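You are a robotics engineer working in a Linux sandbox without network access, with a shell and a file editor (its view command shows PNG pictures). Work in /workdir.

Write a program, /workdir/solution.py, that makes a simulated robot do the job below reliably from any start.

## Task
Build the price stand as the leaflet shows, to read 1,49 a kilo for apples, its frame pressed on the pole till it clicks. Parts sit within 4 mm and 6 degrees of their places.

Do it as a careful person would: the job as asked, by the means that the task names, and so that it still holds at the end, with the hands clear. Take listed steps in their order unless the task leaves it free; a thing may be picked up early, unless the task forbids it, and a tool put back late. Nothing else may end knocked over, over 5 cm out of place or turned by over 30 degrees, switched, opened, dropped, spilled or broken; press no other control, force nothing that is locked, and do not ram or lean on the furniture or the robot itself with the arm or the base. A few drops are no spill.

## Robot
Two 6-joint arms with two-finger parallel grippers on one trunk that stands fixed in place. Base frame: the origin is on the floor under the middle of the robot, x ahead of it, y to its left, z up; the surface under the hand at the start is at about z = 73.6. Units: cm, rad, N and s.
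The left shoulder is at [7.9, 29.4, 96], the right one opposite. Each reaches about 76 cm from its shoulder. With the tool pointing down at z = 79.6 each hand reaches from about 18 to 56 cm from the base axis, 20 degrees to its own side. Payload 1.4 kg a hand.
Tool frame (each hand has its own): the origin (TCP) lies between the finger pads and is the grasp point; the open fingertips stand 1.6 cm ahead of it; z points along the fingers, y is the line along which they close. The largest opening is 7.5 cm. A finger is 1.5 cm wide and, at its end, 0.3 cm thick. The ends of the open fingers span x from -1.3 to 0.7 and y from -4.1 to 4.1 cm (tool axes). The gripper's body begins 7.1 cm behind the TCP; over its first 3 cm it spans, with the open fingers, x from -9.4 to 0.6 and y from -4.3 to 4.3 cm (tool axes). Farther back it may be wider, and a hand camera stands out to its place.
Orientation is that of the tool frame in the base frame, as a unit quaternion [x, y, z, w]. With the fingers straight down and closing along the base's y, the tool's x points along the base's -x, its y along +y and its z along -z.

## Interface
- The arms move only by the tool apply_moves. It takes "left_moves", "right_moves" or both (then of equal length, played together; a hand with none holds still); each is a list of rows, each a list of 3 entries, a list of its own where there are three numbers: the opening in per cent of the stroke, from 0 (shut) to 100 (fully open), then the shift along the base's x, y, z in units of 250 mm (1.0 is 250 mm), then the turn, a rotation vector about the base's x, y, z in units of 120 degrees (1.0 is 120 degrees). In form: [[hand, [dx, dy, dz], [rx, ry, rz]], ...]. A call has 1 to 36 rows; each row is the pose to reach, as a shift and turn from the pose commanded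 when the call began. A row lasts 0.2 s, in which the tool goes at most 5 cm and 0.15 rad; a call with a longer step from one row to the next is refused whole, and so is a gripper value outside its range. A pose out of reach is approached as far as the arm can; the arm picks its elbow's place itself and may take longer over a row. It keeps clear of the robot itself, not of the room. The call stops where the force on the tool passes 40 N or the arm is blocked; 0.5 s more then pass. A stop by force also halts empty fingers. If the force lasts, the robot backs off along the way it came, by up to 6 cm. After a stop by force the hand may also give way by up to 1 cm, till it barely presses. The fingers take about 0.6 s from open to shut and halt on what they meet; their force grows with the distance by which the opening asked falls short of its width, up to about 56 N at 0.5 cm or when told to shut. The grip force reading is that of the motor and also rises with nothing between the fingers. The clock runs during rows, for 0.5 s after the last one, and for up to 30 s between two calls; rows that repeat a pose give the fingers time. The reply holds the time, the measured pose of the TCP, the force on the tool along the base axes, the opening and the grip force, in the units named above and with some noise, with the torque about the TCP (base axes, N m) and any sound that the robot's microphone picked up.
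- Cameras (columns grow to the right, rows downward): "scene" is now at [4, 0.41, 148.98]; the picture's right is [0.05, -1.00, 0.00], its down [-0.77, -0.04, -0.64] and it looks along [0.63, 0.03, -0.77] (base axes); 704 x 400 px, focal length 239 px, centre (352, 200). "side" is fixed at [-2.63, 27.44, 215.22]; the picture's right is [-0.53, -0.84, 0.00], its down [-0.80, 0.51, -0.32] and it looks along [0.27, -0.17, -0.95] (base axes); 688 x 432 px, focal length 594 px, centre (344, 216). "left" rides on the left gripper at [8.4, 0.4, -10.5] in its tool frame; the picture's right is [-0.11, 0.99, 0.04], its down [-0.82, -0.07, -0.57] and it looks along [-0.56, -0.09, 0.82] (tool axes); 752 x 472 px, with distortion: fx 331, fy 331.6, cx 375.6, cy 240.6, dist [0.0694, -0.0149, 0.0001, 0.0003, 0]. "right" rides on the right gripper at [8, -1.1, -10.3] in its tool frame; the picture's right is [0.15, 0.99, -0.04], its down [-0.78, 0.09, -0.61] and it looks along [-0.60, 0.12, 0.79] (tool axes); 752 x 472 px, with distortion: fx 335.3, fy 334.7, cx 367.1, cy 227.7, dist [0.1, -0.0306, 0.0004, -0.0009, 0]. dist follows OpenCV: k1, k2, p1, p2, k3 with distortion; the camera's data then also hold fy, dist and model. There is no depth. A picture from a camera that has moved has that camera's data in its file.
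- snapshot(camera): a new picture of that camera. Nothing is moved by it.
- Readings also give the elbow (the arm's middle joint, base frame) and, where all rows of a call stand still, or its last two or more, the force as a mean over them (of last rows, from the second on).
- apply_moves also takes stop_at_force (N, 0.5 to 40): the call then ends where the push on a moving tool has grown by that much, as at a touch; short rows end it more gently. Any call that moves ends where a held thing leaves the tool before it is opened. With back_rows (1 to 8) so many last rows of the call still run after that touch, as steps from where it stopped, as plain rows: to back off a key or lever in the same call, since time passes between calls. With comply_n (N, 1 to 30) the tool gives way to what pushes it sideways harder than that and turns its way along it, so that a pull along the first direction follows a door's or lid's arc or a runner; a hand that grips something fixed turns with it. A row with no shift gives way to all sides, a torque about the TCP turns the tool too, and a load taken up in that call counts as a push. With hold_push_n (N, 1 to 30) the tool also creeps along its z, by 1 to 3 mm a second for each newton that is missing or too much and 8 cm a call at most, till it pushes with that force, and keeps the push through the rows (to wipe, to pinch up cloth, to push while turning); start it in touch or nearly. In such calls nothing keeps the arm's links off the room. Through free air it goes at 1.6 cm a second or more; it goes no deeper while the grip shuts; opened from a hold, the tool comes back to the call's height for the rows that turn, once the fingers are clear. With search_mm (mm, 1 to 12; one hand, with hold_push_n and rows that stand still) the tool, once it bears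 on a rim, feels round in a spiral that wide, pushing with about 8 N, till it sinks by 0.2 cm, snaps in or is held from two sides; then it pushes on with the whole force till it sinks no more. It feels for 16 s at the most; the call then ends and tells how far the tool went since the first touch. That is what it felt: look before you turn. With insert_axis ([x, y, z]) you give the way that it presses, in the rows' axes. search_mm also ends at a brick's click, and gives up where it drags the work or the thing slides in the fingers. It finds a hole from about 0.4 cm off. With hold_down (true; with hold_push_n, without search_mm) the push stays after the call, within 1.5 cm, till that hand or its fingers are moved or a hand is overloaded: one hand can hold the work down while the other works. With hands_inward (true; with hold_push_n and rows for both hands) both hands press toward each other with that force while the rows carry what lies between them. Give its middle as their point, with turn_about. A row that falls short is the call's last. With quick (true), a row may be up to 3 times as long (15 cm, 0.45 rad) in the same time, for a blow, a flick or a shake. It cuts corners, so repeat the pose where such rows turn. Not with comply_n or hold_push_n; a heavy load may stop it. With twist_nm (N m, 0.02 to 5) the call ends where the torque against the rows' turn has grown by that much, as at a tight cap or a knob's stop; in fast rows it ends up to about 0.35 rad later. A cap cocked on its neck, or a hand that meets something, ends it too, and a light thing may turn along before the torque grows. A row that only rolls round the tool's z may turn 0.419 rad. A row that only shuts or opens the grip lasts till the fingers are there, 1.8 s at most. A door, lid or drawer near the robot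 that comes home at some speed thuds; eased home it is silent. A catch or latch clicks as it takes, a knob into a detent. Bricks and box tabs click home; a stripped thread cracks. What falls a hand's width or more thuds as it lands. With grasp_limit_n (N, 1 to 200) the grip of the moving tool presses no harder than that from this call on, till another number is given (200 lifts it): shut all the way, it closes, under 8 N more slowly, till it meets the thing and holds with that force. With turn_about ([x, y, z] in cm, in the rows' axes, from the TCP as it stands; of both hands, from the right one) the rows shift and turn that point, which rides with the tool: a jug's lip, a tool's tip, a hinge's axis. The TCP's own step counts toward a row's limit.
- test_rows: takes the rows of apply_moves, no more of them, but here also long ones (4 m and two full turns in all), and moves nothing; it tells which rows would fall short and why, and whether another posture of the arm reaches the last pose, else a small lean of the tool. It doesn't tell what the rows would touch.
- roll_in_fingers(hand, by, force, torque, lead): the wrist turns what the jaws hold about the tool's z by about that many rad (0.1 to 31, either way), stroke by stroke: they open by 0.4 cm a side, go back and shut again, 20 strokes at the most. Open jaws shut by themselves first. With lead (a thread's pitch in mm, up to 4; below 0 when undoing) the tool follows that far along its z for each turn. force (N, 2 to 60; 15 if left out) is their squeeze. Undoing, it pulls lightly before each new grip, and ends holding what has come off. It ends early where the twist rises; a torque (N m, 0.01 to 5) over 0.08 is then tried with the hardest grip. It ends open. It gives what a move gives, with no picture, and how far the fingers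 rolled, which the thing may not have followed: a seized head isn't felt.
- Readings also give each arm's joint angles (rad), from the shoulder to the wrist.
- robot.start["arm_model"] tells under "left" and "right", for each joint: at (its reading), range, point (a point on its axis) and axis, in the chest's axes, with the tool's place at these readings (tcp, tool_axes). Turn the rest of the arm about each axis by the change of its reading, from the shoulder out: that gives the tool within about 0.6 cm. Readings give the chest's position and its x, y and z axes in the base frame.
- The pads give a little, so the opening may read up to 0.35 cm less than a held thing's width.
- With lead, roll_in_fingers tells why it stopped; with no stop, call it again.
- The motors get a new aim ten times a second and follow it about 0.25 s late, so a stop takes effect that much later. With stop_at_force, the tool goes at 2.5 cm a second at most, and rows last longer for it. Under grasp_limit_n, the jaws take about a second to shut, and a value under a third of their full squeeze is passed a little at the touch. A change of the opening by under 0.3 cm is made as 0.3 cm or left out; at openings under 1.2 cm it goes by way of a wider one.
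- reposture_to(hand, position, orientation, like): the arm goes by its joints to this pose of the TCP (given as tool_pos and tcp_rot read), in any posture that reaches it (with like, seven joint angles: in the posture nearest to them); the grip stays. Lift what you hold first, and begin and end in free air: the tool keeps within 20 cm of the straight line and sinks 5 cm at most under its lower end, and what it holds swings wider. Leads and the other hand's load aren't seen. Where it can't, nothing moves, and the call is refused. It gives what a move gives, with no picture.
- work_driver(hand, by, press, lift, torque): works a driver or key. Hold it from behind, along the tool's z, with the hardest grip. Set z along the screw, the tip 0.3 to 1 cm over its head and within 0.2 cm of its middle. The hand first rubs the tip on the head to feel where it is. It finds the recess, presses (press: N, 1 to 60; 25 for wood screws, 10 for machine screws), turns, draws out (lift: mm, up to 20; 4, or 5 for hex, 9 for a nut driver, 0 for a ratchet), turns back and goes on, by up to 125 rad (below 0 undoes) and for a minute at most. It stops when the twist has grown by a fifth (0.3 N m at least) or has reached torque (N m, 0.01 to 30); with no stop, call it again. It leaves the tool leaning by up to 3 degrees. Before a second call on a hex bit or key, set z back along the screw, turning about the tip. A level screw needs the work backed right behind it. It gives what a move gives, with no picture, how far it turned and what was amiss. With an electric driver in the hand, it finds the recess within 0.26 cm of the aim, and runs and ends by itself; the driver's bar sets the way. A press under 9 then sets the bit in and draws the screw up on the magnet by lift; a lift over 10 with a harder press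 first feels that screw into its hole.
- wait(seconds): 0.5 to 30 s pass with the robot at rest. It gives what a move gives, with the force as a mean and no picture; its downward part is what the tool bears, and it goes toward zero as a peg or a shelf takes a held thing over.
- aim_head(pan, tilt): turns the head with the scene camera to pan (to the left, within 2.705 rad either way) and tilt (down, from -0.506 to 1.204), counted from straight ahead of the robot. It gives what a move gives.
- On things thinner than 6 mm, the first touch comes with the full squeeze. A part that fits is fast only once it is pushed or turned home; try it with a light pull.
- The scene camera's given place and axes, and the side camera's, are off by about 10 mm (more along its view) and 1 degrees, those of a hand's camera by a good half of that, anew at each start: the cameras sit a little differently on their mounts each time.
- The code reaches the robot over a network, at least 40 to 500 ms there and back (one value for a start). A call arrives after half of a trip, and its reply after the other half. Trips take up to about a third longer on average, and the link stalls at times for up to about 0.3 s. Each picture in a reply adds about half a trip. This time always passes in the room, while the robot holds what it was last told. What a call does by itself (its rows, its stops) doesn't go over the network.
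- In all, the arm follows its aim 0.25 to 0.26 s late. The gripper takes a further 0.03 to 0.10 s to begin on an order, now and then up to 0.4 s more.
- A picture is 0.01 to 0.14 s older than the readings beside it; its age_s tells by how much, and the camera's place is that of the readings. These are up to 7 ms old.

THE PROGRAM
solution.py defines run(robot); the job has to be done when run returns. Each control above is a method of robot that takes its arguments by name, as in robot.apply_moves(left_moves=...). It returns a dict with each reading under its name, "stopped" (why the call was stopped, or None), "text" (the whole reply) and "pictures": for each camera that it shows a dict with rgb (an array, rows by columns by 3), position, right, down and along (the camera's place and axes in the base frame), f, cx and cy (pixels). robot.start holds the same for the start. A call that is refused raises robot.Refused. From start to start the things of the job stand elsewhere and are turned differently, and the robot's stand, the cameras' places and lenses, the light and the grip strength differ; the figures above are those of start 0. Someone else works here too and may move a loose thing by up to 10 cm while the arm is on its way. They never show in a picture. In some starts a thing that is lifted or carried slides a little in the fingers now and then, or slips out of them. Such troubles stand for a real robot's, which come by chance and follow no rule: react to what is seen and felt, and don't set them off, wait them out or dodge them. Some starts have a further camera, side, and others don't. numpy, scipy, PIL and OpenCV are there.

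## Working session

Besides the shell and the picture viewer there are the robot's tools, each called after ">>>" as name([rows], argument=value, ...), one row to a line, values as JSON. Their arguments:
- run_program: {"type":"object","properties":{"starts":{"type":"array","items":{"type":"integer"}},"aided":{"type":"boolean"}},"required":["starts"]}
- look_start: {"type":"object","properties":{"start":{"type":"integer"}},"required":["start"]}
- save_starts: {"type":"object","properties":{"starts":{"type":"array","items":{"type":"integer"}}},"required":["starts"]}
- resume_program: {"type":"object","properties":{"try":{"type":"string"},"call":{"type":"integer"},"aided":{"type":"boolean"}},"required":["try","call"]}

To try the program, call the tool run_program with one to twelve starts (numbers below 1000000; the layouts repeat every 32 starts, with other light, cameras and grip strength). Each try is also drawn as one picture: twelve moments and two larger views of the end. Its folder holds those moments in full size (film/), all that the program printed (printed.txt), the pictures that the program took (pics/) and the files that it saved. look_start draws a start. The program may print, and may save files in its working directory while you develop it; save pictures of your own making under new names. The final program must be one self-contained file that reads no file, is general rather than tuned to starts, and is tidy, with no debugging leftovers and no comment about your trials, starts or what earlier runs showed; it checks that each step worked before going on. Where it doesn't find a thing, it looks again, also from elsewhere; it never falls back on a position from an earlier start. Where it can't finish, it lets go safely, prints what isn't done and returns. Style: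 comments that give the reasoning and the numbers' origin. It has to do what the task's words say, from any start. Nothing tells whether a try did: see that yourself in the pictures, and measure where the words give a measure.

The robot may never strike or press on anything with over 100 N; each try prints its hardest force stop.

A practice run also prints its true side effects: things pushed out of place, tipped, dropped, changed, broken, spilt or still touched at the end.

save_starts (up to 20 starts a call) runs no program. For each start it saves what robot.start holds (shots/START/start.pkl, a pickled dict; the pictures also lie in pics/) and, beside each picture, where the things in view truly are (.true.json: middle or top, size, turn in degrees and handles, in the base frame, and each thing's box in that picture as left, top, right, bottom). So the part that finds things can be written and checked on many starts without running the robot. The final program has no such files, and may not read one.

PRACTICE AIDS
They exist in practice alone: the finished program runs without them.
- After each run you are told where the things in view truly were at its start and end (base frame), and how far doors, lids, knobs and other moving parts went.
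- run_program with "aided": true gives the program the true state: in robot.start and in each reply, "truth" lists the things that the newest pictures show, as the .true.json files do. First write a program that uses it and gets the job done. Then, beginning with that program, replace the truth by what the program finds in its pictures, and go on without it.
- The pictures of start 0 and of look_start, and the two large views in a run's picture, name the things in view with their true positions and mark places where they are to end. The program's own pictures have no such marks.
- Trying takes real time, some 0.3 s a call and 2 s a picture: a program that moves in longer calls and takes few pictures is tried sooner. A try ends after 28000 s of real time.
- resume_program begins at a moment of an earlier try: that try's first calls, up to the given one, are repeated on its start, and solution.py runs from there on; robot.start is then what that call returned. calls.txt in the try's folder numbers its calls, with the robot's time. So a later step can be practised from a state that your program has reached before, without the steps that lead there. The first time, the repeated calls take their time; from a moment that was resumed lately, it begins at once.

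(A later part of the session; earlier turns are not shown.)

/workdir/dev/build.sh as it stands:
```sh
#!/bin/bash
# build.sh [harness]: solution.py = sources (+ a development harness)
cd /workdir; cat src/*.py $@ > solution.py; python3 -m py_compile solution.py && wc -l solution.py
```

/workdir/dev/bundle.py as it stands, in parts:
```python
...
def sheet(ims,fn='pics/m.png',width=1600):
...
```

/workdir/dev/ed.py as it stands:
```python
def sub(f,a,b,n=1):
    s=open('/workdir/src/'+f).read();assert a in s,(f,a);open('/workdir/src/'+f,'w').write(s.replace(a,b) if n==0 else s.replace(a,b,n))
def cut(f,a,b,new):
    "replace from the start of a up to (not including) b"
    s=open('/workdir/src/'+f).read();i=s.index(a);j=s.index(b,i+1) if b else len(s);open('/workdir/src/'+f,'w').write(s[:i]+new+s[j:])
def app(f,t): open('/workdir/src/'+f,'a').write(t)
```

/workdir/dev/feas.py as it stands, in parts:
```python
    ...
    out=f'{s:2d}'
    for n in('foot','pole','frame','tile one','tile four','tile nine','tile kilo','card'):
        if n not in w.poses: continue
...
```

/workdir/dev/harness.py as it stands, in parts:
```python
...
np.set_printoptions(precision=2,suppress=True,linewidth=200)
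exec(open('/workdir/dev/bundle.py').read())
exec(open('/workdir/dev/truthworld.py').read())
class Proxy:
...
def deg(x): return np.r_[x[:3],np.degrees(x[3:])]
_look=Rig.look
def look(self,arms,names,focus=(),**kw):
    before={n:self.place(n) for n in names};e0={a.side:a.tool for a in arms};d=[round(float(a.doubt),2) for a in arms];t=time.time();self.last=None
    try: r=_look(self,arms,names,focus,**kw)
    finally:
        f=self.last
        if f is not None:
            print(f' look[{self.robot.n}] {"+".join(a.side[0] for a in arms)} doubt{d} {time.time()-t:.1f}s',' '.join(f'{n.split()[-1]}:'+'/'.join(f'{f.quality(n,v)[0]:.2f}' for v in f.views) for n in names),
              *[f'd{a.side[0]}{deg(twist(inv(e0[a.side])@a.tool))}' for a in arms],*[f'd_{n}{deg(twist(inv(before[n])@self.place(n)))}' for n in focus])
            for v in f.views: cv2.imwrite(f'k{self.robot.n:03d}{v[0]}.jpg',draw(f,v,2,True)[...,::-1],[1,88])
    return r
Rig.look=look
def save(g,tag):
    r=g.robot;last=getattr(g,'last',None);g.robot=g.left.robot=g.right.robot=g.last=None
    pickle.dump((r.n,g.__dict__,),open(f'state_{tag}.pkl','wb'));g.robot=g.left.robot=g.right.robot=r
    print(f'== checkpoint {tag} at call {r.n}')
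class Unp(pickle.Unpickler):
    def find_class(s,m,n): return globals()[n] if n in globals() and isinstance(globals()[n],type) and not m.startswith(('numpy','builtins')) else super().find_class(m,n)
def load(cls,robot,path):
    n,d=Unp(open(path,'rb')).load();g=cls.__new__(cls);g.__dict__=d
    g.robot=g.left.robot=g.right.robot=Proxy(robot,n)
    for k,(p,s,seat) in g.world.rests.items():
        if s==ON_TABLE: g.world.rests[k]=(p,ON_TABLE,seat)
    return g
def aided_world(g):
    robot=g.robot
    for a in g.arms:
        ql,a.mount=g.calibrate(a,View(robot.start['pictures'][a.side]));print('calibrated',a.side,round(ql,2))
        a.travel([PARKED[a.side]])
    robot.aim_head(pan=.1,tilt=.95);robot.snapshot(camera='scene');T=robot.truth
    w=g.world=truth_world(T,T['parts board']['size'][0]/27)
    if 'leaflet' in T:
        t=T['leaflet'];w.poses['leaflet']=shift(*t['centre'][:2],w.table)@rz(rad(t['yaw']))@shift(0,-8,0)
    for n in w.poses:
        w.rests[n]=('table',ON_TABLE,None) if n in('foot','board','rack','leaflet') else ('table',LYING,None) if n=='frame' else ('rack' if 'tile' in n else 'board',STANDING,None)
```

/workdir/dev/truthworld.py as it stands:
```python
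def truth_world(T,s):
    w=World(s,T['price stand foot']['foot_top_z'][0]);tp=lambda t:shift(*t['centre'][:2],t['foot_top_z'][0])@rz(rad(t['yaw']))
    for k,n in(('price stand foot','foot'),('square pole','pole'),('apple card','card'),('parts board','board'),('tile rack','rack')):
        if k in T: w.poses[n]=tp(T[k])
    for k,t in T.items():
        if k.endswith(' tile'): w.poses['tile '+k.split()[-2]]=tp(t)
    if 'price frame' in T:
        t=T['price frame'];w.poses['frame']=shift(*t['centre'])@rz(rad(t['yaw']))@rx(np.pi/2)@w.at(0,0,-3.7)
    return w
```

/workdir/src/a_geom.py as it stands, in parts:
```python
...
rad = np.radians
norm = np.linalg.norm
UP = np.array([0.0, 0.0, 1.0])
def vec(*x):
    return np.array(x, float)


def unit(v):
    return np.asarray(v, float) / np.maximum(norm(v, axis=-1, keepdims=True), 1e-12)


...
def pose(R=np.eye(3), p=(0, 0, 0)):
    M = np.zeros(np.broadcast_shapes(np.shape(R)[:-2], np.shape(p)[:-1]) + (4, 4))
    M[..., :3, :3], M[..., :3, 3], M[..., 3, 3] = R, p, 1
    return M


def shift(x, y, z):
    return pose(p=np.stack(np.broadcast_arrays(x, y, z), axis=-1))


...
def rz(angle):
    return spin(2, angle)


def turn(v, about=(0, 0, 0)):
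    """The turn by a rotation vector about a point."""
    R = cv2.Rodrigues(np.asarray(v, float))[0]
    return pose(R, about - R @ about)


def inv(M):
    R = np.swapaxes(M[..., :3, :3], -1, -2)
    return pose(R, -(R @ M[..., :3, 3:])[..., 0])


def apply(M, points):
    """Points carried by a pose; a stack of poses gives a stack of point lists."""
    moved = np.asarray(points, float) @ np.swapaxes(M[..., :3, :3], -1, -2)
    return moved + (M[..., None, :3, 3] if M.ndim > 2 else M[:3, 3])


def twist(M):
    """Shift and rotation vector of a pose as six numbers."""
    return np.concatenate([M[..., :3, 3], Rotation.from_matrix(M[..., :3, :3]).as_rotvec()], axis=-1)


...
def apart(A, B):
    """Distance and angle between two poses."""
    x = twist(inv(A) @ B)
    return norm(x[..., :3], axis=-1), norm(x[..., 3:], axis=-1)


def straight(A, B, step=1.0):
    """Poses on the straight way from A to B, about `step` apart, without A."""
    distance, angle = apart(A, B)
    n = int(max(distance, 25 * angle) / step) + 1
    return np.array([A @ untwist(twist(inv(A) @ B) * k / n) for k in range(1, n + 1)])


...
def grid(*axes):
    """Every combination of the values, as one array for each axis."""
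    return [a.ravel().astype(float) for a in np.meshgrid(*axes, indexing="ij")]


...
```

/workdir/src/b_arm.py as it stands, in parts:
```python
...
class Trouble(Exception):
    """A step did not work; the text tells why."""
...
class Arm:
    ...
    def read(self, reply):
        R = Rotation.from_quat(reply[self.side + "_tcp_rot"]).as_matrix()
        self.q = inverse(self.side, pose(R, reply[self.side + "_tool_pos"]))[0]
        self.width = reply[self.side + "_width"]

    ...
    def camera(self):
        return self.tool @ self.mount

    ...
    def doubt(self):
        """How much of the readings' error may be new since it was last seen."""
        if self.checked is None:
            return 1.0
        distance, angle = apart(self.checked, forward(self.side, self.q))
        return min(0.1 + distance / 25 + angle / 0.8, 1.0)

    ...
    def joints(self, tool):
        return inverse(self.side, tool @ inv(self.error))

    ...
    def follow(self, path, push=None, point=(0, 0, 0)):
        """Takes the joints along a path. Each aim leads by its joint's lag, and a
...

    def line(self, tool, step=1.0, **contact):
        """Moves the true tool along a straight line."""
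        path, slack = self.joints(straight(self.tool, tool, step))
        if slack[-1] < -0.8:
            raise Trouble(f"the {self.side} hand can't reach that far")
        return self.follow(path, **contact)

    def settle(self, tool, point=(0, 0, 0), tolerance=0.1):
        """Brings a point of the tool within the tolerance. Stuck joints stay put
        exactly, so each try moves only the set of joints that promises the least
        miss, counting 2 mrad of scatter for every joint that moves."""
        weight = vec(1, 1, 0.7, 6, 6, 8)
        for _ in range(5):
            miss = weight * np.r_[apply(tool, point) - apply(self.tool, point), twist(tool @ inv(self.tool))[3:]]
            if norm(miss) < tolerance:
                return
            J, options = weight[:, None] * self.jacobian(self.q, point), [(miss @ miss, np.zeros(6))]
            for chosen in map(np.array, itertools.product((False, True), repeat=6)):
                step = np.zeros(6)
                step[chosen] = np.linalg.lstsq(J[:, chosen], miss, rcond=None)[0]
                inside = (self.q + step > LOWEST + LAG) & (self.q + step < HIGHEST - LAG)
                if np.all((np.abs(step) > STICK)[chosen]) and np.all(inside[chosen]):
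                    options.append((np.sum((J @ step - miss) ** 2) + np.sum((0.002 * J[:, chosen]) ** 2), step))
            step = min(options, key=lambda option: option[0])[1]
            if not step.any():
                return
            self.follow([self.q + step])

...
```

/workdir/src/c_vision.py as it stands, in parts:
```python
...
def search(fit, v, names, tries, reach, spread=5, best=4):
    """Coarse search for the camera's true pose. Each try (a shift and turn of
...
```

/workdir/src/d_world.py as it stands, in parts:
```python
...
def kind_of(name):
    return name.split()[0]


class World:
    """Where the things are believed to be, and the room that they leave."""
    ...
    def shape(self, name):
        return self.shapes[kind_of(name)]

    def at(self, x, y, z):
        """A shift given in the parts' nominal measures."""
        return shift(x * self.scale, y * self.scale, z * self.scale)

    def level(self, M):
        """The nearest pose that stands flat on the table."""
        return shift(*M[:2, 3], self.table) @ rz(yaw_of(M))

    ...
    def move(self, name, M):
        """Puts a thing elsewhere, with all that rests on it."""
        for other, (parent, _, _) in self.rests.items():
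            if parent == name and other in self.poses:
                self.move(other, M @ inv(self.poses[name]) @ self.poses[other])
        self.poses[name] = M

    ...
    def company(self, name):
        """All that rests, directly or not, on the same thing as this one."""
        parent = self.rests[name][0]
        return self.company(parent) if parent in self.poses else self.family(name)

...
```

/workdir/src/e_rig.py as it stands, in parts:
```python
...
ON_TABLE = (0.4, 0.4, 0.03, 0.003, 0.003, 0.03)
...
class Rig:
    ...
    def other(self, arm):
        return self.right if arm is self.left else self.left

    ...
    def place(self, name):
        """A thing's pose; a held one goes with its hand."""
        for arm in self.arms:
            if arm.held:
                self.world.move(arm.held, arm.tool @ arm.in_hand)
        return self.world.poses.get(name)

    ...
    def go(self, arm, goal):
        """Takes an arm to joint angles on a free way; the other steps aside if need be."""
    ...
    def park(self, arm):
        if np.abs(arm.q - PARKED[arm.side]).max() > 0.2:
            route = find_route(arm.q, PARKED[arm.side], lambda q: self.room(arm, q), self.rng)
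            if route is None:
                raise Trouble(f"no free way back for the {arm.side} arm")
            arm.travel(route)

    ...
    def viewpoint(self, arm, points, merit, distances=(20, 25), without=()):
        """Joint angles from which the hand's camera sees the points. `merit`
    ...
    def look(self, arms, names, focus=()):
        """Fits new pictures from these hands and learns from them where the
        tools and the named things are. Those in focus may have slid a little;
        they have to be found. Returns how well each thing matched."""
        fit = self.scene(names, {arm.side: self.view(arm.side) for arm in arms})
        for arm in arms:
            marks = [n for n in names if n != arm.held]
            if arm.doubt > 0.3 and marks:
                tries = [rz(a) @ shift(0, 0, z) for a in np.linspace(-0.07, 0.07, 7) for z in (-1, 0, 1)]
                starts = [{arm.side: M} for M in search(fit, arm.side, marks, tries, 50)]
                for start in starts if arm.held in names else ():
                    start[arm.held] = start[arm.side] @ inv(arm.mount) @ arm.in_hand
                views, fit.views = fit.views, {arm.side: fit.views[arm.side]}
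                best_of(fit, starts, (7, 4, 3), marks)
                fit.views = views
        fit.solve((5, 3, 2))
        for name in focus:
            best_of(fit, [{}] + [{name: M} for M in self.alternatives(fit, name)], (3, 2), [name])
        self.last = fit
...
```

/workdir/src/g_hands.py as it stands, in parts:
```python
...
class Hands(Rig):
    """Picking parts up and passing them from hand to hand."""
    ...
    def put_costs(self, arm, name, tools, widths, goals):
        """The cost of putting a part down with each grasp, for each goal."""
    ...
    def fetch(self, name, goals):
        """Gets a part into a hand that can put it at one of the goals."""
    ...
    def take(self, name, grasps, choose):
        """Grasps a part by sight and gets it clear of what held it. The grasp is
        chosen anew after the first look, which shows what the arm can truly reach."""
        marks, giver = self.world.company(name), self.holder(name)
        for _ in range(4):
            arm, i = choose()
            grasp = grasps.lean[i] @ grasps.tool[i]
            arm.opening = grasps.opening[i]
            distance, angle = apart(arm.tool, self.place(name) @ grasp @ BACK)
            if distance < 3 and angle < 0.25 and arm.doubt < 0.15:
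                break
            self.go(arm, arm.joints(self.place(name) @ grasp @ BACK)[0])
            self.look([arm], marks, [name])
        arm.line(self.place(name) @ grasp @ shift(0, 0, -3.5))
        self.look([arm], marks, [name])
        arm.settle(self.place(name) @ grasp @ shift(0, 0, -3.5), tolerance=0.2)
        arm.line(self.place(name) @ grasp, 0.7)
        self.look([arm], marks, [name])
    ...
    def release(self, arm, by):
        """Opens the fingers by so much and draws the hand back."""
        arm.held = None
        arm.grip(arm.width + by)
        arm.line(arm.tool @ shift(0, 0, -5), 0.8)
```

>>> run_program(starts=[0], aided=true)

```text
start 0: the program crashed; ended at 53 s after 32 calls; force stops 0; side effects: price pole is still touched; picture: runs/013_start0/film.png
truly, at the start (base frame, cm): price stand foot middle [42.3, 10.0, 75.1], turned -28.0 degrees; square pole middle [40.8, 26.0, 78.7], turned -90.0 degrees; figure one tile middle [43.0, -27.5, 77.4], turned -76.0 degrees; figure four tile middle [50.2, -25.8, 77.4], turned -76.0 degrees; figure nine tile middle [39.7, -14.1, 77.4], turned -76.0 degrees; kilo tile middle [48.1, -11.6, 77.4], turned -85.0 degrees; apple card middle [44.3, 40.0, 80.6], turned -87.0 degrees; price frame middle [35.9, 45.5, 75.6], turned -48.0 degrees; parts board middle [40.2, 36.9, 75.2], turned -87.0 degrees; leaflet middle [66.5, 15.3, 86.9], turned -84.0 degrees; figure seven tile middle [41.3, -20.8, 77.4], turned -76.0 degrees; tile rack middle [45.0, -19.9, 74.9], turned -76.0 degrees; figure six tile middle [48.6, -19.0, 77.4], turned -76.0 degrees
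truly, at the end (base frame, cm): price stand foot middle [31.2, -2.0, 75.1], turned -134.0 degrees; square pole middle [40.9, 26.0, 82.1], turned -90.0 degrees; figure one tile middle [43.0, -27.5, 77.4], turned -76.0 degrees; figure four tile middle [50.2, -25.8, 77.4], turned -76.0 degrees; figure nine tile middle [39.7, -14.1, 77.4], turned -76.0 degrees; kilo tile middle [48.1, -11.6, 77.4], turned -85.0 degrees; apple card middle [44.3, 40.0, 80.6], turned -87.0 degrees; price frame middle [35.9, 45.5, 75.6], turned -48.0 degrees; parts board middle [40.2, 36.9, 75.2], turned -87.0 degrees; leaflet middle [66.5, 15.3, 86.9], turned -84.0 degrees; figure seven tile middle [41.3, -20.8, 77.4], turned -76.0 degrees
calibrated left 0.92
calibrated right 0.95
scale 0.9629629629629629
 look[6] l doubt[1.0] 1.4s foot:0.91 dl[ 0.07 -0.17  0.03  0.27 -2.46 -1.72] d_foot[ 0.02  0.08  0.   -0.    0.01 -0.99]
 look[8] l doubt[0.28] 0.9s foot:0.87 dl[-0.   -0.01  0.03  0.01 -0.13 -0.03] d_foot[-0.    0.06  0.    0.   -0.01 -0.23]
 look[10] l doubt[0.24] 0.9s foot:0.81 dl[-0.   -0.02 -0.09 -0.53  0.1   0.03] d_foot[-0.03  0.14 -0.   -0.05 -0.02  0.32]
 look[14] l doubt[0.12] 1.1s foot:0.78 dl[ 0.  0.  0. -0.  0. -0.] d_foot[-0.01  0.    0.06 -0.08  0.4   0.29]
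left 2.51 [ 0.   -0.01  0.16 -0.08 -0.24  0.29]
 look[16] l doubt[1.0] 1.9s foot:0.79 rack:0.87 board:0.00 dl[-0.2   0.18 -0.03 -0.73  2.07 -0.31] d_foot[ 0.14  0.21  0.08  0.53  3.46 -0.03]
 look[20] l doubt[0.35] 1.3s foot:0.88 dl[-0.01 -0.01  0.14 -1.41  0.09  0.03] d_foot[-0.05  0.01  0.   -0.06 -0.   -0.01]
 look[22] l doubt[1.0] 1.2s board:0.75 pole:0.70 card:0.79 dl[-0.14 -0.1  -0.19 -0.51 -0.31  0.13] d_pole[-0.04  0.11 -0.    0.38  0.16  0.56]
 look[24] l doubt[0.25] 1.1s board:0.73 pole:0.71 card:0.81 dl[ 0.01 -0.01 -0.04  0.16  0.02 -0.03] d_pole[ 0.08  0.05 -0.   -0.23 -0.11 -0.63]
 look[26] l doubt[0.28] 0.9s board:0.74 pole:0.72 card:0.77 dl[ 0.01 -0.01  0.01 -0.12 -0.05 -0.03] d_pole[ 0.08  0.02 -0.   -0.04 -0.29 -0.03]
 look[32] l doubt[0.26] 1.0s pole:0.74 board:0.75 card:0.81 dl[0.01 0.02 0.05 0.05 0.04 0.07] d_pole[ 0.07 -0.03 -0.01 -0.71  0.52 -0.03]
left 1.27 [ 0.11 -0.01 -0.04 -0.66 -0.69  0.04]
Traceback (most recent call last):
  File "solution.py", line 1312, in run
    save(g,'pole')
    ~~~~^^^^^^^^^^
  File "solution.py", line 1278, in save
    pickle.dump((r.n,g.__dict__,),open(f'state_{tag}.pkl','wb'));g.robot=g.left.robot=g.right.robot=r
    ~~~~~~~~~~~^^^^^^^^^^^^^^^^^^^^^^^^^^^^^^^^^^^^^^^^^^^^^^^^^
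_pickle.PicklingError: Can't pickle <class '<run_path>.Arm'>: import of module '<run_path>' failed
```

```bash
cd /workdir && python3 - <<'EOF'
exec(open('/workdir/dev/ed.py').read())
s=open('dev/harness.py').read()
s=s.replace("def save(g,tag):\n","""import sys,types
_m=sys.modules['sol']=types.ModuleType('sol')
for _k,_v in list(globals().items()):
    if isinstance(_v,type) and _v.__module__==__name__: _v.__module__='sol';setattr(_m,_k,_v)
def save(g,tag):
""")
i=s.index('class Unp');j=s.index('def load')
s=s[:i]+s[j:]
s=s.replace("Unp(open(path,'rb')).load()","pickle.load(open(path,'rb'))")
open('dev/harness.py','w').write(s)
EOF
cat > dev/x_1.py <<'EOF'
def miss(g,name,goal): return deg(twist(inv(goal)@g.place(name)))
def servo(g,arm,name,goal,marks,eyes,n=3):
    for k in range(n):
        arm.settle(goal()@inv(arm.in_hand),apply(arm.in_hand,[0,0,0]),.05)
        print('   read miss',miss(g,name,goal()))
        g.look(eyes,marks,[name]);m=miss(g,name,goal());print('   seen miss',m)
        if norm(m[:2])<.05: break
def run(robot):
    g=Hands(Proxy(robot));aided_world(g);w=g.world
    goals=shift(32,-2,w.table)@rz(rad(-45)+np.arange(4)*np.pi/2)
    arm=g.fetch('foot',goals)
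    goal=goals[np.argmin(g.put_costs(arm,'foot',inv(arm.in_hand)[None],vec(arm.width),goals))]
    g.go(arm,arm.joints(shift(0,0,3)@goal@inv(arm.in_hand))[0])
    g.look([arm],['foot','rack','board'],['foot'])
    arm.line(shift(0,0,-.4)@goal@inv(arm.in_hand),.5)
    w.rests['foot']=('table',ON_TABLE,None);g.place('foot');g.release(arm,3);w.poses['foot']=w.level(w.poses['foot'])
    g.look([arm],['foot'],['foot'])
    seats=w.at(0,0,.8)@rz(np.arange(4)*np.pi/2);goals=w.poses['foot']@seats
    arm=g.fetch('pole',goals)
    seat=seats[np.argmin(g.put_costs(arm,'pole',inv(arm.in_hand)[None],vec(arm.width),goals))]
    goal=lambda h:w.poses['foot']@seat@shift(0,0,2.39*w.scale+h)
    g.go(arm,arm.joints(goal(2.5)@inv(arm.in_hand))[0])
    g.look([arm],['foot','pole'],['pole','foot'])
    own=unit((arm.camera[:3,3]-goal(0)[:3,3])*[1,1,0]);o=g.other(arm)
    q=g.viewpoint(o,apply(goal(0),[[x,y,z] for x in(-1,1) for y in(-1,1) for z in(0,3)]),lambda u:2*abs(np.cross(u,own)[2])-2*(u[2]-.4)**2,(18,22,26),without=['pole','foot'])
    g.go(o,q);eyes=[arm,o];marks=['foot','pole']
    g.look(eyes,marks,['pole','foot'])
    arm.line(goal(.5)@inv(arm.in_hand),.5)
    servo(g,arm,'pole',lambda:goal(.4),marks,eyes)
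    save(g,'above')
    arm.line(goal(-.6)@inv(arm.in_hand),.3);print(g.robot.rep['left_ft_force'],miss(g,'pole',goal(0)))
    g.look(eyes,marks,['pole']);print('seen',miss(g,'pole',goal(0)))
    arm.line(goal(-2.8)@inv(arm.in_hand),.3);print(g.robot.rep['left_ft_force'],miss(g,'pole',goal(0)))
    g.look(eyes,marks,['pole']);print('seen',miss(g,'pole',goal(0)))
    save(g,'in')
EOF
dev/build.sh dev/harness.py dev/x_1.py
```

```text
1335 solution.py
```

>>> run_program(starts=[0], aided=true)

```text
start 0: the program ran to its end; ended at 74 s after 46 calls; force stops 0; side effects: price pole is still touched; picture: runs/014_start0/film.png
truly, at the start (base frame, cm): price stand foot middle [42.3, 10.0, 75.1], turned -28.0 degrees; square pole middle [40.8, 26.0, 78.7], turned -90.0 degrees; figure one tile middle [43.0, -27.5, 77.4], turned -76.0 degrees; figure four tile middle [50.2, -25.8, 77.4], turned -76.0 degrees; figure nine tile middle [39.7, -14.1, 77.4], turned -76.0 degrees; kilo tile middle [48.1, -11.6, 77.4], turned -85.0 degrees; apple card middle [44.3, 40.0, 80.6], turned -87.0 degrees; price frame middle [35.9, 45.5, 75.6], turned -48.0 degrees; parts board middle [40.2, 36.9, 75.2], turned -87.0 degrees; leaflet middle [66.5, 15.3, 86.9], turned -84.0 degrees; figure seven tile middle [41.3, -20.8, 77.4], turned -76.0 degrees; tile rack middle [45.0, -19.9, 74.9], turned -76.0 degrees; figure six tile middle [48.6, -19.0, 77.4], turned -76.0 degrees
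truly, at the end (base frame, cm): price stand foot middle [30.7, -1.8, 75.1], turned -134.0 degrees; square pole middle [30.7, -1.8, 78.5], turned -134.0 degrees; figure one tile middle [43.0, -27.5, 77.4], turned -76.0 degrees; figure four tile middle [50.2, -25.8, 77.4], turned -76.0 degrees; figure nine tile middle [39.7, -14.1, 77.4], turned -76.0 degrees; kilo tile middle [48.1, -11.6, 77.4], turned -85.0 degrees; apple card middle [44.3, 40.0, 80.6], turned -87.0 degrees; price frame middle [35.9, 45.5, 75.6], turned -48.0 degrees; figure seven tile middle [41.3, -20.8, 77.4], turned -76.0 degrees; tile rack middle [45.0, -19.9, 74.9], turned -76.0 degrees; figure six tile middle [48.6, -19.0, 77.4], turned -76.0 degrees; leaflet middle [66.5, 15.3, 86.9], turned -84.0 degrees; parts board middle [40.2, 36.9, 75.2], turned -87.0 degrees
 foot:0.88 dl[ 0.   -0.01  0.02  0.02 -0.15 -0.03] d_foot[ 0.01  0.06  0.    0.   -0.   -0.21]
 look[10] l doubt[0.25] 0.9s foot:0.82 dl[-0.01  0.    0.    0.14 -0.25 -0.01] d_foot[-0.04 -0.   -0.    0.01  0.01 -0.05]
 look[13] l doubt[0.11] 1.0s foot:0.79 dl[-0.  0.  0. -0. -0.  0.] d_foot[ 0.01 -0.    0.02 -0.2   0.13  0.11]
 look[15] l doubt[1.0] 1.6s foot:0.81 rack:0.85 board:0.00 dl[-0.22  0.18 -0.1  -1.17  2.3  -0.1 ] d_foot[ 0.08  0.23  0.12  1.02  4.64 -0.09]
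 look[19] l doubt[0.39] 1.3s foot:0.89 dl[ 0.   -0.01  0.13 -1.69  0.02  0.06] d_foot[-0.02  0.02  0.   -0.06  0.   -0.04]
 look[21] l doubt[1.0] 1.3s board:0.77 pole:0.73 card:0.80 dl[-0.09 -0.08 -0.2   0.02 -0.26  0.09] d_pole[-0.03  0.11 -0.    0.15  0.06  0.21]
 look[23] l doubt[0.27] 1.1s board:0.77 pole:0.75 card:0.81 dl[ 0.01 -0.02 -0.03 -0.02 -0.17 -0.05] d_pole[ 0.07  0.05 -0.01 -0.26 -0.11 -0.35]
 look[25] l doubt[0.25] 0.9s board:0.78 pole:0.75 card:0.10 dl[ 0.03 -0.   -0.   -0.12 -0.14 -0.04] d_pole[ 0.22 -0.03 -0.    0.04 -0.19 -0.44]
 look[29] l doubt[0.26] 1.1s pole:0.80 board:0.78 card:0.80 dl[0.01 0.   0.09 0.01 0.01 0.01] d_pole[ 0.13 -0.03 -0.17 -0.52  0.04 -0.05]
 look[31] l doubt[1.0] 1.2s foot:0.92 pole:0.77 dl[ 0.1   0.12  0.15 -0.17  0.22 -0.24] d_pole[-0.11  0.16 -0.15  0.35  0.13  0.23] d_foot[ 0.04 -0.06 -0.    0.06  0.   -0.14]
 look[34] l+r doubt[0.1, 1.0] 2.9s foot:0.91/0.81 pole:0.74/0.54 dl[-0.   -0.   -0.01  0.01  0.01  0.01] dr[-0.41 -0.22 -0.05  1.42 -0.66 -3.36] d_pole[-0.03  0.    0.08  0.13 -0.28 -0.13] d_foot[ 0.01  0.01 -0.   -0.02 -0.02 -0.02]
   read miss [ 0.01  0.05 -0.06  0.19 -0.21  0.24]
 look[40] l+r doubt[0.21, 0.1] 2.0s foot:0.91/0.86 pole:0.77/0.62 dl[ 0.03 -0.06  0.    0.15 -0.06  0.1 ] dr[ 0.   -0.01 -0.01  0.01 -0.   -0.04] d_pole[ 0.01 -0.07 -0.13 -0.14  0.58  0.05]
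   seen miss [ 0.01 -0.04 -0.19  0.03  0.35  0.27]
== checkpoint above at call 40
[-0.1, -0.7, 0.4] [-0.09  0.05 -0.34  0.21 -0.1   0.39]
 look[43] l+r doubt[0.13, 0.1] 2.1s foot:0.71/0.88 pole:0.74/0.53 dl[ 0.02 -0.02 -0.03  0.01  0.07  0.09] dr[ 0.01 -0.   -0.01 -0.04  0.02 -0.03] d_pole[ 0.18  0.02  0.02  0.28 -1.24 -0.18]
seen [ 0.07  0.07 -0.32  0.5  -1.32  0.11]
[-0.6, 0.4, 3.0] [ 0.2   0.05 -2.41  0.09 -0.52  0.1 ]
 look[46] l+r doubt[0.2, 0.1] 2.3s foot:0.86/0.88 pole:0.83/0.34 dl[ 0.01  0.    0.02  0.03 -0.11 -0.06] dr[-0.01  0.   -0.    0.01 -0.01 -0.01] d_pole[-0.2   0.02  0.03  0.09  0.93  0.11]
seen [ 0.02  0.07 -2.39  0.19  0.37  0.32]
== checkpoint in at call 46
```

```bash
cd /workdir && cat > dev/ks.py <<'EOF'
# ks.py run scale names...  : sheet of the debug drawings
import sys,glob,cv2,numpy as np
exec(open('/workdir/dev/bundle.py').read())
d=glob.glob(f'/workdir/runs/{sys.argv[1]}*')[0];h=int(sys.argv[2]);ims=[]
for k in sys.argv[3:]:
    for f in sorted(glob.glob(f'{d}/k{k}*.jpg')):
        im=cv2.imread(f)[...,::-1];s=min(h/im.shape[0],1.6*h/im.shape[1],1.5);im=cv2.resize(im,None,fx=s,fy=s,interpolation=cv2.INTER_AREA).copy()
        cv2.putText(im,f.split('/')[-1][1:-4],(2,14),0,.5,(255,0,255),2);ims.append(im)
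sheet(ims,'/workdir/pics/m.png',1800)
EOF
python3 dev/ks.py 014 420 025 040 043 046; cat runs/014_start0/calls.txt | tail -5; ls runs/014_start0 | head -50 | tr '\n' ' '
```

```text
42 70.2 s snapshot
43 70.4 s snapshot
44 73.6 s apply_moves
45 73.6 s snapshot
46 73.8 s snapshot
calls.txt film film.png k006l.jpg k008l.jpg k010l.jpg k013l.jpg k015l.jpg k019l.jpg k021l.jpg k023l.jpg k025l.jpg k029l.jpg k031l.jpg k034l.jpg k034r.jpg k040l.jpg k040r.jpg k043l.jpg k043r.jpg k046l.jpg k046r.jpg pics printed.txt solution.py state_above.pkl state_in.pkl 
```

View /workdir/pics/m.png

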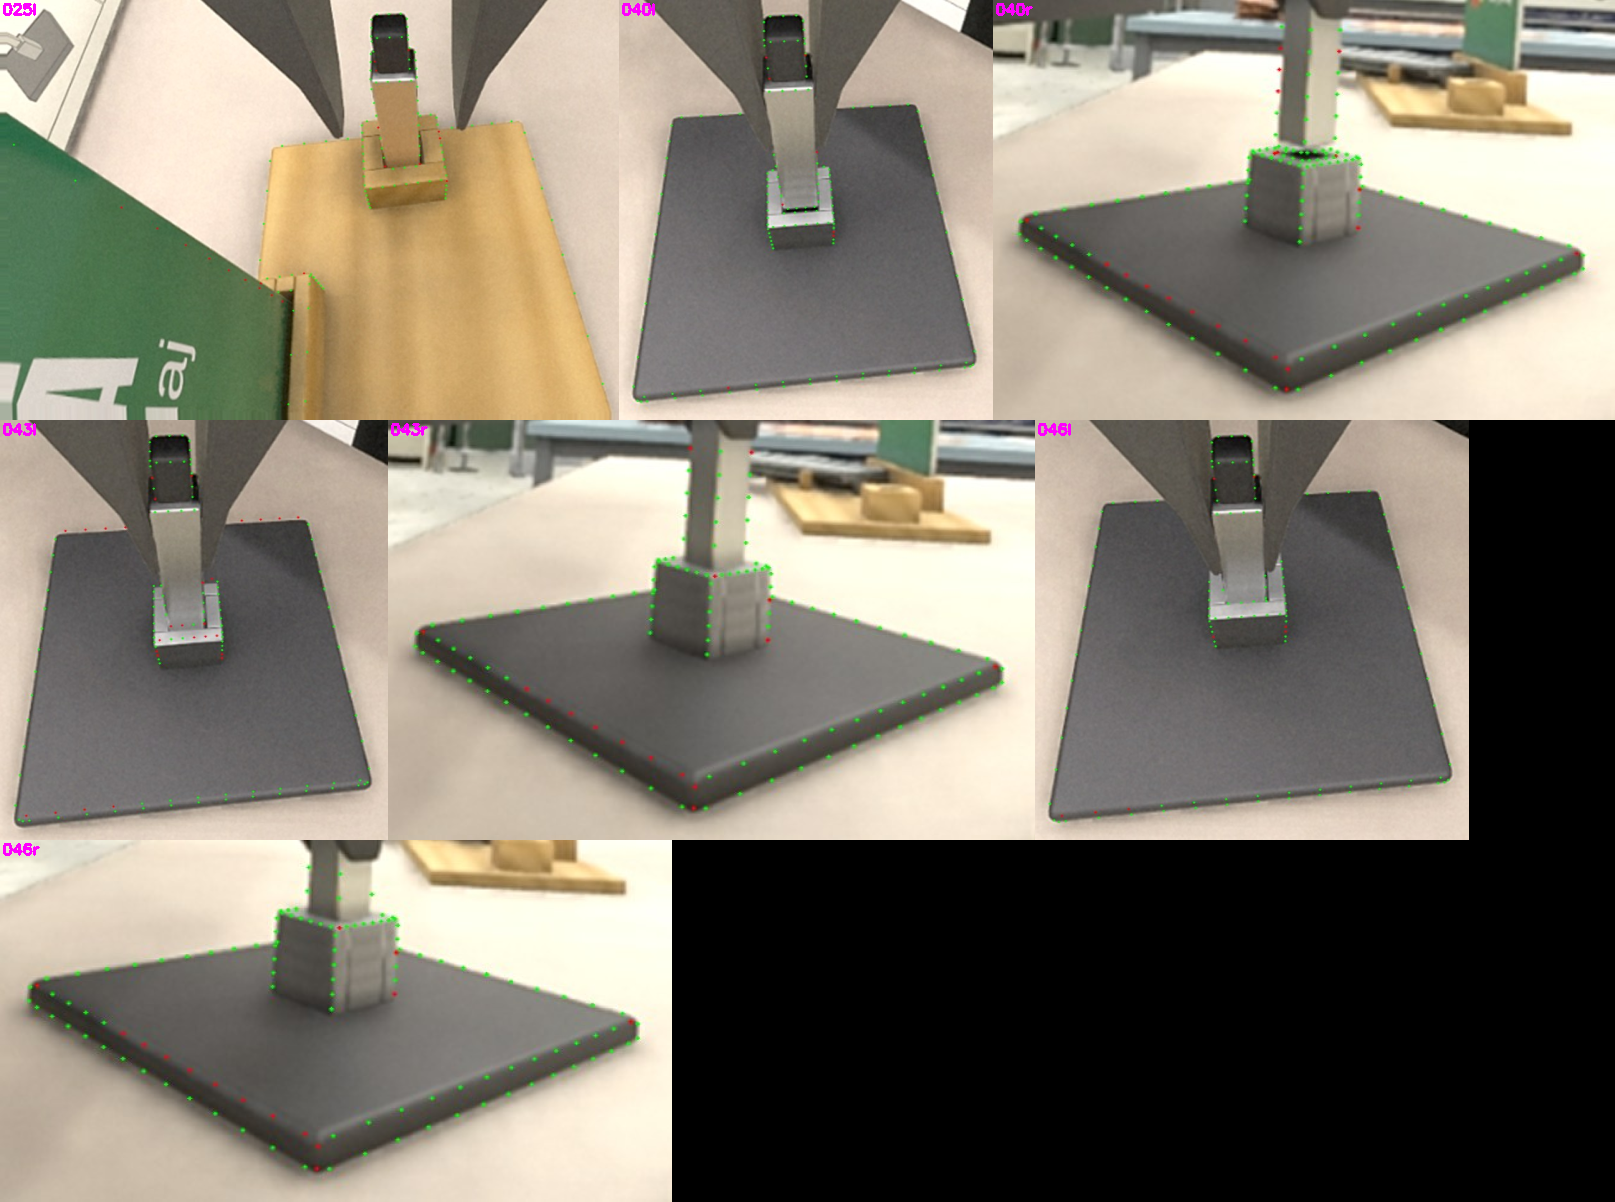

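```bash
cd /workdir && python3 - <<'EOF'
exec(open('/workdir/dev/ed.py').read())
sub('b_arm.py','min(0.1 + distance / 25 + angle / 0.8, 1.0)','min(0.2 + distance / 25 + angle / 0.8, 1.0)')
sub('g_hands.py','arm.doubt < 0.15','arm.doubt < 0.25')
sub('e_rig.py','''            if arm.doubt > 0.3 and marks:
                tries = [rz(a) @ shift(0, 0, z) for a in np.linspace(-0.07, 0.07, 7) for z in (-1, 0, 1)]
                starts = [{arm.side: M} for M in search(fit, arm.side, marks, tries, 50)]
''','''            if marks:
                n = int(3.5 * arm.doubt)
                tries = [rz(0.023 * k) @ shift(0, 0, z * arm.doubt) for k in range(-n, n + 1) for z in (-1, 0, 1)]
                found = search(fit, arm.side, marks, tries, int(10 + 40 * arm.doubt), best=2 + n)
                starts = [{arm.side: M} for M in [arm.camera] + found]
''')
EOF
cat > dev/x_2.py <<'EOF'
def miss(g,name,goal): return deg(twist(inv(goal)@g.place(name)))
def run(robot):
    g=load(Hands,robot,'/workdir/runs/014_start0/state_above.pkl');w=g.world;arm=g.left;eyes=list(g.arms);marks=['foot','pole']
    seats=w.at(0,0,.8)@rz(np.arange(4)*np.pi/2);seat=seats[np.argmin(apart(w.poses['foot']@seats,g.place('pole'))[1])]
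    goal=lambda h,x=0,y=0:w.poses['foot']@seat@shift(x,y,2.39*w.scale+h)
    global print
    for x,y in((0,0),(.1,0),(-.1,0),(0,.1),(0,-.1),(.18,0),(-.18,0),(0,.18),(0,-.18),(.12,.12)):
        for k in range(2):
            arm.settle(goal(.35,x,y)@inv(arm.in_hand),arm.in_hand[:3,3],.05)
            _look(g,eyes,marks,['pole']);m=miss(g,'pole',goal(0))
            if norm(m[:2]-[x,y])<.05: break
        f0=w.poses['foot']
        arm.line(goal(-.7,*m[:2])@inv(arm.in_hand),.3);r=miss(g,'pole',goal(0));F=g.robot.rep['left_ft_force']
        _look(g,eyes,marks,['pole']);print((x,y),'from',m,'read',r[:3],'seen',miss(g,'pole',goal(0)),F,'foot',(inv(f0)@w.poses['foot'])[:2,3])
        arm.line(shift(0,0,.5-miss(g,'pole',goal(0))[2])@arm.tool,.3);_look(g,eyes,marks,['pole'])
EOF
dev/build.sh dev/harness.py dev/x_2.py
```

```text
1317 solution.py
```

>>> resume_program(try="014_start0", call=40)

```text
start 0: the program ran to its end; ended at 198 s after 150 calls; force stops 0; side effects: price pole is still touched; picture: runs/015_start0/film.png
truly, at the start (base frame, cm): price stand foot middle [42.3, 10.0, 75.1], turned -28.0 degrees; square pole middle [40.8, 26.0, 78.7], turned -90.0 degrees; figure one tile middle [43.0, -27.5, 77.4], turned -76.0 degrees; figure four tile middle [50.2, -25.8, 77.4], turned -76.0 degrees; figure nine tile middle [39.7, -14.1, 77.4], turned -76.0 degrees; kilo tile middle [48.1, -11.6, 77.4], turned -85.0 degrees; apple card middle [44.3, 40.0, 80.6], turned -87.0 degrees; price frame middle [35.9, 45.5, 75.6], turned -48.0 degrees; parts board middle [40.2, 36.9, 75.2], turned -87.0 degrees; leaflet middle [66.5, 15.3, 86.9], turned -84.0 degrees; figure seven tile middle [41.3, -20.8, 77.4], turned -76.0 degrees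; tile rack middle [45.0, -19.9, 74.9], turned -76.0 degrees; figure six tile middle [48.6, -19.0, 77.4], turned -76.0 degrees
truly, at the end (base frame, cm): price stand foot middle [30.7, -1.8, 75.1], turned -134.0 degrees; square pole middle [30.7, -1.9, 81.2], turned -135.0 degrees; figure one tile middle [43.0, -27.5, 77.4], turned -76.0 degrees; figure four tile middle [50.2, -25.8, 77.4], turned -76.0 degrees; figure nine tile middle [39.7, -14.1, 77.4], turned -76.0 degrees; kilo tile middle [48.1, -11.6, 77.4], turned -85.0 degrees; apple card middle [44.3, 40.0, 80.6], turned -87.0 degrees; price frame middle [35.9, 45.5, 75.6], turned -48.0 degrees; figure seven tile middle [41.3, -20.8, 77.4], turned -76.0 degrees; tile rack middle [45.0, -19.9, 74.9], turned -76.0 degrees; figure six tile middle [48.6, -19.0, 77.4], turned -76.0 degrees; leaflet middle [66.5, 15.3, 86.9], turned -84.0 degrees; parts board middle [40.2, 36.9, 75.2], turned -87.0 degrees
(0, 0) from [ 0.01 -0.05  0.21  0.03  0.37  0.26] read [-0.05  0.02 -0.56] seen [ 0.08  0.06 -0.51  0.48 -0.05 -0.03] [-0.5, -0.4, 1.6] foot [-0.06 -0.01]
(0.1, 0) from [ 0.01 -0.    0.65  0.08  0.66  0.17] read [ 0.01  0.08 -0.55] seen [ 0.01  0.03 -0.57  0.14 -0.39  0.39] [-0.1, -1.0, 0.8] foot [0.02 0.03]
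(-0.1, 0) from [-0.22  0.05  0.06  0.2  -0.42  0.37] read [-0.21  0.5  -0.19] seen [-0.26  0.37 -0.09  0.72 -0.3   0.26] [1.4, 0.4, 3.6] foot [0.   0.05]
(0, 0.1) from [ 0.05  0.16  0.2   0.07  0.1  -0.21] read [ 0.12  0.38 -0.27] seen [ 0.18  0.31 -0.08  0.32 -0.13 -0.13] [0.6, -0.5, 4.3] foot [-0.07  0.03]
(0, -0.1) from [ 0.12 -0.12  0.21 -0.11 -1.04 -0.05] read [ 0.18 -0.08 -0.61] seen [-0.   -0.03 -0.57 -0.02 -0.38  0.43] [0.9, 1.3, 1.0] foot [ 0.07 -0.02]
(0.18, 0) from [ 0.19 -0.    0.25  0.57  0.64  0.07] read [ 0.21  0.41 -0.25] seen [ 0.26  0.29 -0.09  0.56  0.39 -0.16] [-2.9, 3.4, 2.7] foot [-0.03  0.04]
(-0.18, 0) from [-0.39 -0.11  0.16 -0.39  2.68  0.17] read [-0.35 -0.28 -0.31] seen [-0.17 -0.24 -0.12  0.23 -1.59 -0.29] [1.4, -2.7, 1.8] foot [-0.04 -0.02]
(0, 0.18) from [-0.04  0.24  0.26 -0.06 -0.36  0.56] read [-0.05  0.44 -0.1 ] seen [-0.07  0.36 -0.06  0.22  0.28  0.53] [0.1, 0.4, 2.9] foot [0.01 0.05]
(0, -0.18) from [-0.31 -0.05  0.52 -0.13  2.77 -0.07] read [-0.46 -0.28 -0.17] seen [-0.09 -0.36 -0.1  -0.2  -1.23 -0.18] [-1.3, -1.7, 10.9] foot [-0.06  0.04]
(0.12, 0.12) from [ 0.13  0.14  0.21 -0.26 -0.16  0.3 ] read [ 0.14  0.26 -0.13] seen [ 0.13  0.18 -0.08 -0.03 -0.15 -0.14] [-0.5, -0.3, 6.1] foot [0.01 0.04]
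```

```bash
cd /workdir && ls runs/015_start0/pics | head -4; cat runs/015_start0/pics/$(ls runs/015_start0/pics | grep json | head -1); head -44 runs/015_start0/calls.txt | tail -5
python3 - <<'EOF'
s=open('dev/harness.py').read()
s=s.replace("t=time.time();self.last=None\n","t=time.time();self.last=None\n    with open('looks.pkl','ab') as fh: pickle.dump((self.robot.n,dumps(self),[a.side for a in arms],names,focus,kw),fh)\n")
i=s.index('def save(g,tag)');j=s.index('def aided_world')
s=s[:i]+'''def dumps(g):
    r,last,sh=g.robot,getattr(g,'last',None),g.world.shapes;g.robot=g.left.robot=g.right.robot=g.last=g.world.shapes=None
    b=pickle.dumps((r.n,g.__dict__));g.robot=g.left.robot=g.right.robot=r;g.last=last;g.world.shapes=sh
    return b
def save(g,tag):
    open(f'state_{tag}.pkl','wb').write(dumps(g));print(f'== checkpoint {tag} at call {g.robot.n}')
def load(cls,robot,path):
    n,d=pickle.loads(open(path,'rb').read() if isinstance(path,str) else path);g=cls.__new__(cls);g.__dict__=d
    g.robot=g.left.robot=g.right.robot=Proxy(robot,n);g.world.shapes=World(g.world.scale,0).shapes
    for k,(p,s,seat) in g.world.rests.items():
        if tuple(s)==ON_TABLE: g.world.rests[k]=(p,ON_TABLE,seat)
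    return g
'''+s[j:]
open('dev/harness.py','w').write(s)
EOF
```

```text
050_right.json
050_right.png
052_left.json
052_left.png
{"position": [30.92, -28.08, 81.68], "right": [-0.9999, 0.0043, 0.0078], "down": [0.0074, -0.1061, 0.9943], "along": [0.0052, 0.9943, 0.106], "f": 335.3, "cx": 367.1, "cy": 227.7, "fy": 334.7, "dist": [0.1, -0.0306, 0.0004, -0.0009, 0], "model": "radial", "age_s": 0.02}40 68.2 s snapshot
41 69.5 s apply_moves
42 69.5 s snapshot
43 69.7 s snapshot
44 72.2 s apply_moves
```

```bash
cd /workdir && ls runs/015_start0/pics | tr '\n' ' ' | cut -c1-600; echo; ls runs/014_start0/pics | tr '\n' ' '; ls runs/015_start0/pics | wc -l; grep -c snapshot runs/015_start0/calls.txt
```

```text
050_right.json 050_right.png 052_left.json 052_left.png 053_right.json 053_right.png 056_left.json 056_left.png 057_right.json 057_right.png 059_left.json 059_left.png 060_right.json 060_right.png 065_left.json 065_left.png 066_right.json 066_right.png 068_left.json 068_left.png 069_right.json 069_right.png 072_left.json 072_left.png 073_right.json 073_right.png 075_left.json 075_left.png 076_right.json 076_right.png 083_left.json 083_left.png 084_right.json 084_right.png 089_left.json 089_left.png 090_right.json 090_right.png 092_left.json 092_left.png 093_right.json 093_right.png 096_left.js

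000_left.json 000_left.png 000_right.json 000_right.png 000_scene.json 000_scene.png 000_side.json 000_side.png 005_scene.json 005_scene.png 008_left.json 008_left.png 010_left.json 010_left.png 012_left.json 012_left.png 016_left.json 016_left.png 019_left.json 019_left.png 024_left.json 024_left.png 026_left.json 026_left.png 029_left.json 029_left.png 031_left.json 031_left.png 036_left.json 036_left.png 038_left.json 038_left.png 041_left.json 041_left.png 042_right.json 042_right.png 048_left.json 048_left.png 049_right.json 049_right.png 051_left.json 051_left.png 052_right.json 052_right.png 055_left.json 055_left.png 056_right.json 056_right.png 154
92
```

```bash
cd /workdir && cat > src/h_job.py <<'EOF'


# ------------------------------------------------------------------- the job

class Joint:
    """Where a part belongs, and its way in. The fits have half a millimetre of
    play, less than the arms can hit. So the part comes tilted and off to one
    side, dips one corner into the opening, is drawn sideways till that corner
    meets the wall, and is only then set upright."""

    def __init__(self, parent, seat, depth, corner, tilt, way):
        self.parent, self.seat, self.depth = parent, seat, depth
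        self.corner, self.tilt, self.way = corner, vec(*tilt, 0), way

    def poses(self, world):
        """The way as poses in the seat's axes; its heights count from the rim."""
        return [shift(x, y, z + self.depth * world.scale) @ turn(share * self.tilt, world.scale * vec(*self.corner, 0))
                for x, y, z, share in self.way]


def pocket(x):
    """A tile comes down ahead of the middle wall and then slides down along it."""
    return Joint("frame", (x, -0.515, 2.75), 3.07, (-2, 0), (0.03, -0.08),
                 [(0.2, -0.25, 1.2, 1), (0.2, -0.25, 0.1, 1), (0.2, 0.15, 0, 1), (0.2, 0.15, -0.4, 1),
                  (-0.15, 0.12, -0.5, 1), (0, 0.03, -1, 0)])


# In the leaflet's order.
JOINTS = {
    "pole": Joint("foot", (0, 0, 0.8), 2.39, (0.7, 0.7), (-0.12, 0.12),
                  [(-0.25, -0.25, 0.5, 1), (-0.25, -0.25, -0.35, 1), (0.2, 0.2, -0.45, 1), (0.05, 0.05, -0.9, 0)]),
    "frame": Joint("pole", (0, 0, 7), 1.6, (0.535, 0.535), (-0.12, 0.12),
                   [(0.25, 0.25, 0.5, 1), (0.25, 0.25, -0.35, 1), (-0.2, -0.2, -0.45, 1), (-0.05, -0.05, -0.9, 0)]),
    "tile one": pocket(-6.9), "tile four": pocket(-2.3), "tile nine": pocket(2.3), "tile kilo": pocket(6.9),
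    # The card passes behind the tiles, then slides down along the back wall.
    "card": Joint("frame", (0, 0.405, 2.75), 4.65, (9, 0), (0, 0.03),
                  [(-0.25, 0.05, 1.6, 1), (-0.25, 0.05, 0.6, 1), (-0.25, -0.2, 0.3, 1), (-0.25, -0.2, -0.4, 1),
                   (-0.25, 0.15, -0.45, 1), (0.15, 0.15, -0.6, 1), (0, 0.1, -1.6, 0)]),
}
SEATED = (0.03, 0.03, 0.03, 0.02, 0.02, 0.025)
ENTERED = (0.04, 0.04, 0.6, 0.02, 0.02, 0.025)


class Job(Hands):
    """The leaflet's steps."""

    def place_foot(self, station):
        world = self.world
        goals = station @ rz(np.arange(4) * np.pi / 2)
        arm = self.fetch("foot", goals)
        goal = goals[np.argmin(self.put_costs(arm, "foot", inv(arm.in_hand)[None], vec(arm.width), goals))]
        self.go(arm, arm.joints(shift(0, 0, 3) @ goal @ inv(arm.in_hand))[0])
        self.look([arm], ["foot"], ["foot"])
        arm.line(shift(0, 0, -0.5) @ goal @ inv(arm.in_hand), 0.5)
        world.move("foot", world.level(self.place("foot")))
        world.rests["foot"] = ("table", ON_TABLE, None)
        self.release(arm, 3)
        self.look([arm], ["foot"], ["foot"])

    def watch(self, arm, name, goal):
        """Brings the other hand's camera to where it sees the joint from the
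        side, across the line of sight of the camera that rides with the part."""
        other, (x, _, _) = self.other(arm), self.world.shape(name).hi.max(0)
        x = 1 if name == "frame" else x
        points = apply(goal, np.transpose(grid([-x, x], [-0.5, 0.5], [0, 2])))
        own, front = unit((arm.camera - goal)[:3, 3] * [1, 1, 0]), -goal[:3, 1] * (JOINTS[name].parent == "frame")
        q = self.viewpoint(other, points, lambda u: 2 * abs(np.cross(u, own)[2]) + 0.5 * u @ front - 2 * (u[2] - 0.35) ** 2,
                           vec(16, 20, 25) + x / 2, without=self.world.company(JOINTS[name].parent) + [name])
        if q is None:
            return [arm]
        self.go(other, q)
        return [arm, other]

    def insert(self, name):
        world, joint = self.world, JOINTS[name]
        seats = world.at(*joint.seat) @ rz(np.arange(4 if joint.parent != "frame" else 1) * np.pi / 2)
        if name == "frame":
            seats = seats[[np.argmin(apart(world.poses["pole"] @ seats, self.station)[1])]]
        arm = self.fetch(name, world.poses[joint.parent] @ seats)
        seat = seats[np.argmin(self.put_costs(arm, name, inv(arm.in_hand)[None], vec(arm.width), world.poses[joint.parent] @ seats))]
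        marks, way = world.company(joint.parent) + [name], joint.poses(world)

        def tool(M):
            return world.poses[joint.parent] @ seat @ M @ inv(arm.in_hand)

        def height():
            return (inv(world.poses[joint.parent] @ seat) @ self.place(name))[2, 3]

        self.go(arm, arm.joints(tool(shift(0, 0, 3) @ way[0]))[0])
        self.look([arm], marks, [name, joint.parent])
        eyes = self.watch(arm, name, world.poses[joint.parent] @ seat @ shift(0, 0, joint.depth * world.scale))
        self.look(eyes, marks, [name, joint.parent])
        self.mark(name)
        for _ in range(4):
            arm.line(tool(way[0]), 0.5)
            for _ in range(3):
                self.look(eyes, marks, [name, joint.parent])
                if apart(arm.tool @ arm.in_hand, tool(way[0]) @ arm.in_hand)[0] < 0.25:
                    break
                arm.settle(tool(way[0]), arm.in_hand[:3, 3])
            arm.trace([tool(M) for M in way[1:]], 0.15)
            self.look(eyes, marks, [name])
            print("height over rim", height() - joint.depth * world.scale)
            if height() < way[-1][2, 3] + 0.4:
                break
            arm.line(shift(0, 0, way[0][2, 3] - height()) @ arm.tool, 0.3)
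        else:
            raise Trouble(f"the {name} doesn't go in")
        low = 0.9 if kind_of(name) == "tile" else -0.3
        arm.line(tool(shift(0, 0, low)), 0.3)
        self.look(eyes, marks, [name])
        print("height", height())
        if name == "frame":
            for force in (10, 18, 26):
                text = arm.line(tool(np.eye(4)), 0.3, push=-force * UP)
                print(force, self.robot.rep[arm.side + "_ft_force"], height())
                if "click" in text:
                    break
            self.look(eyes, marks, [name])
            print("height", height())
            arm.line(arm.tool)
        world.rests[name] = (joint.parent, ENTERED, seat)
        self.release(arm, 1.0)
        world.poses[name] = world.poses[joint.parent] @ seat
        self.look(eyes, marks, [name])
        print("height", height())
        world.rests[name] = (joint.parent, SEATED, seat)
EOF
python3 - <<'EOF'
exec(open('/workdir/dev/ed.py').read())
cut('b_arm.py','    def line(self','    def settle','''    def trace(self, corners, step, **contact):
        """Moves the true tool along straight lines from pose to pose."""
        path, slack = self.joints(np.concatenate([straight(a, b, step) for a, b in zip([self.tool] + corners, corners)]))
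        if slack[-1] < -0.8:
            raise Trouble(f"the {self.side} hand can't reach that far")
        return self.follow(path, **contact)

    def line(self, tool, step=1.0, **contact):
        return self.trace([tool], step, **contact)

''')
EOF
cat > dev/x_1.py <<'EOF'
Job.mark=lambda g,n:save(g,n.split()[-1])
def run(robot):
    g=Job(Proxy(robot));aided_world(g);w=g.world
    g.station=shift(33,-1,w.table)@rz(rad(-45))
    g.place_foot(g.station)
    for n in JOINTS: print('=====',n);g.insert(n)
    for a in g.arms: g.park(a)
EOF
dev/build.sh dev/harness.py dev/x_1.py
```

```text
1439 solution.py
```

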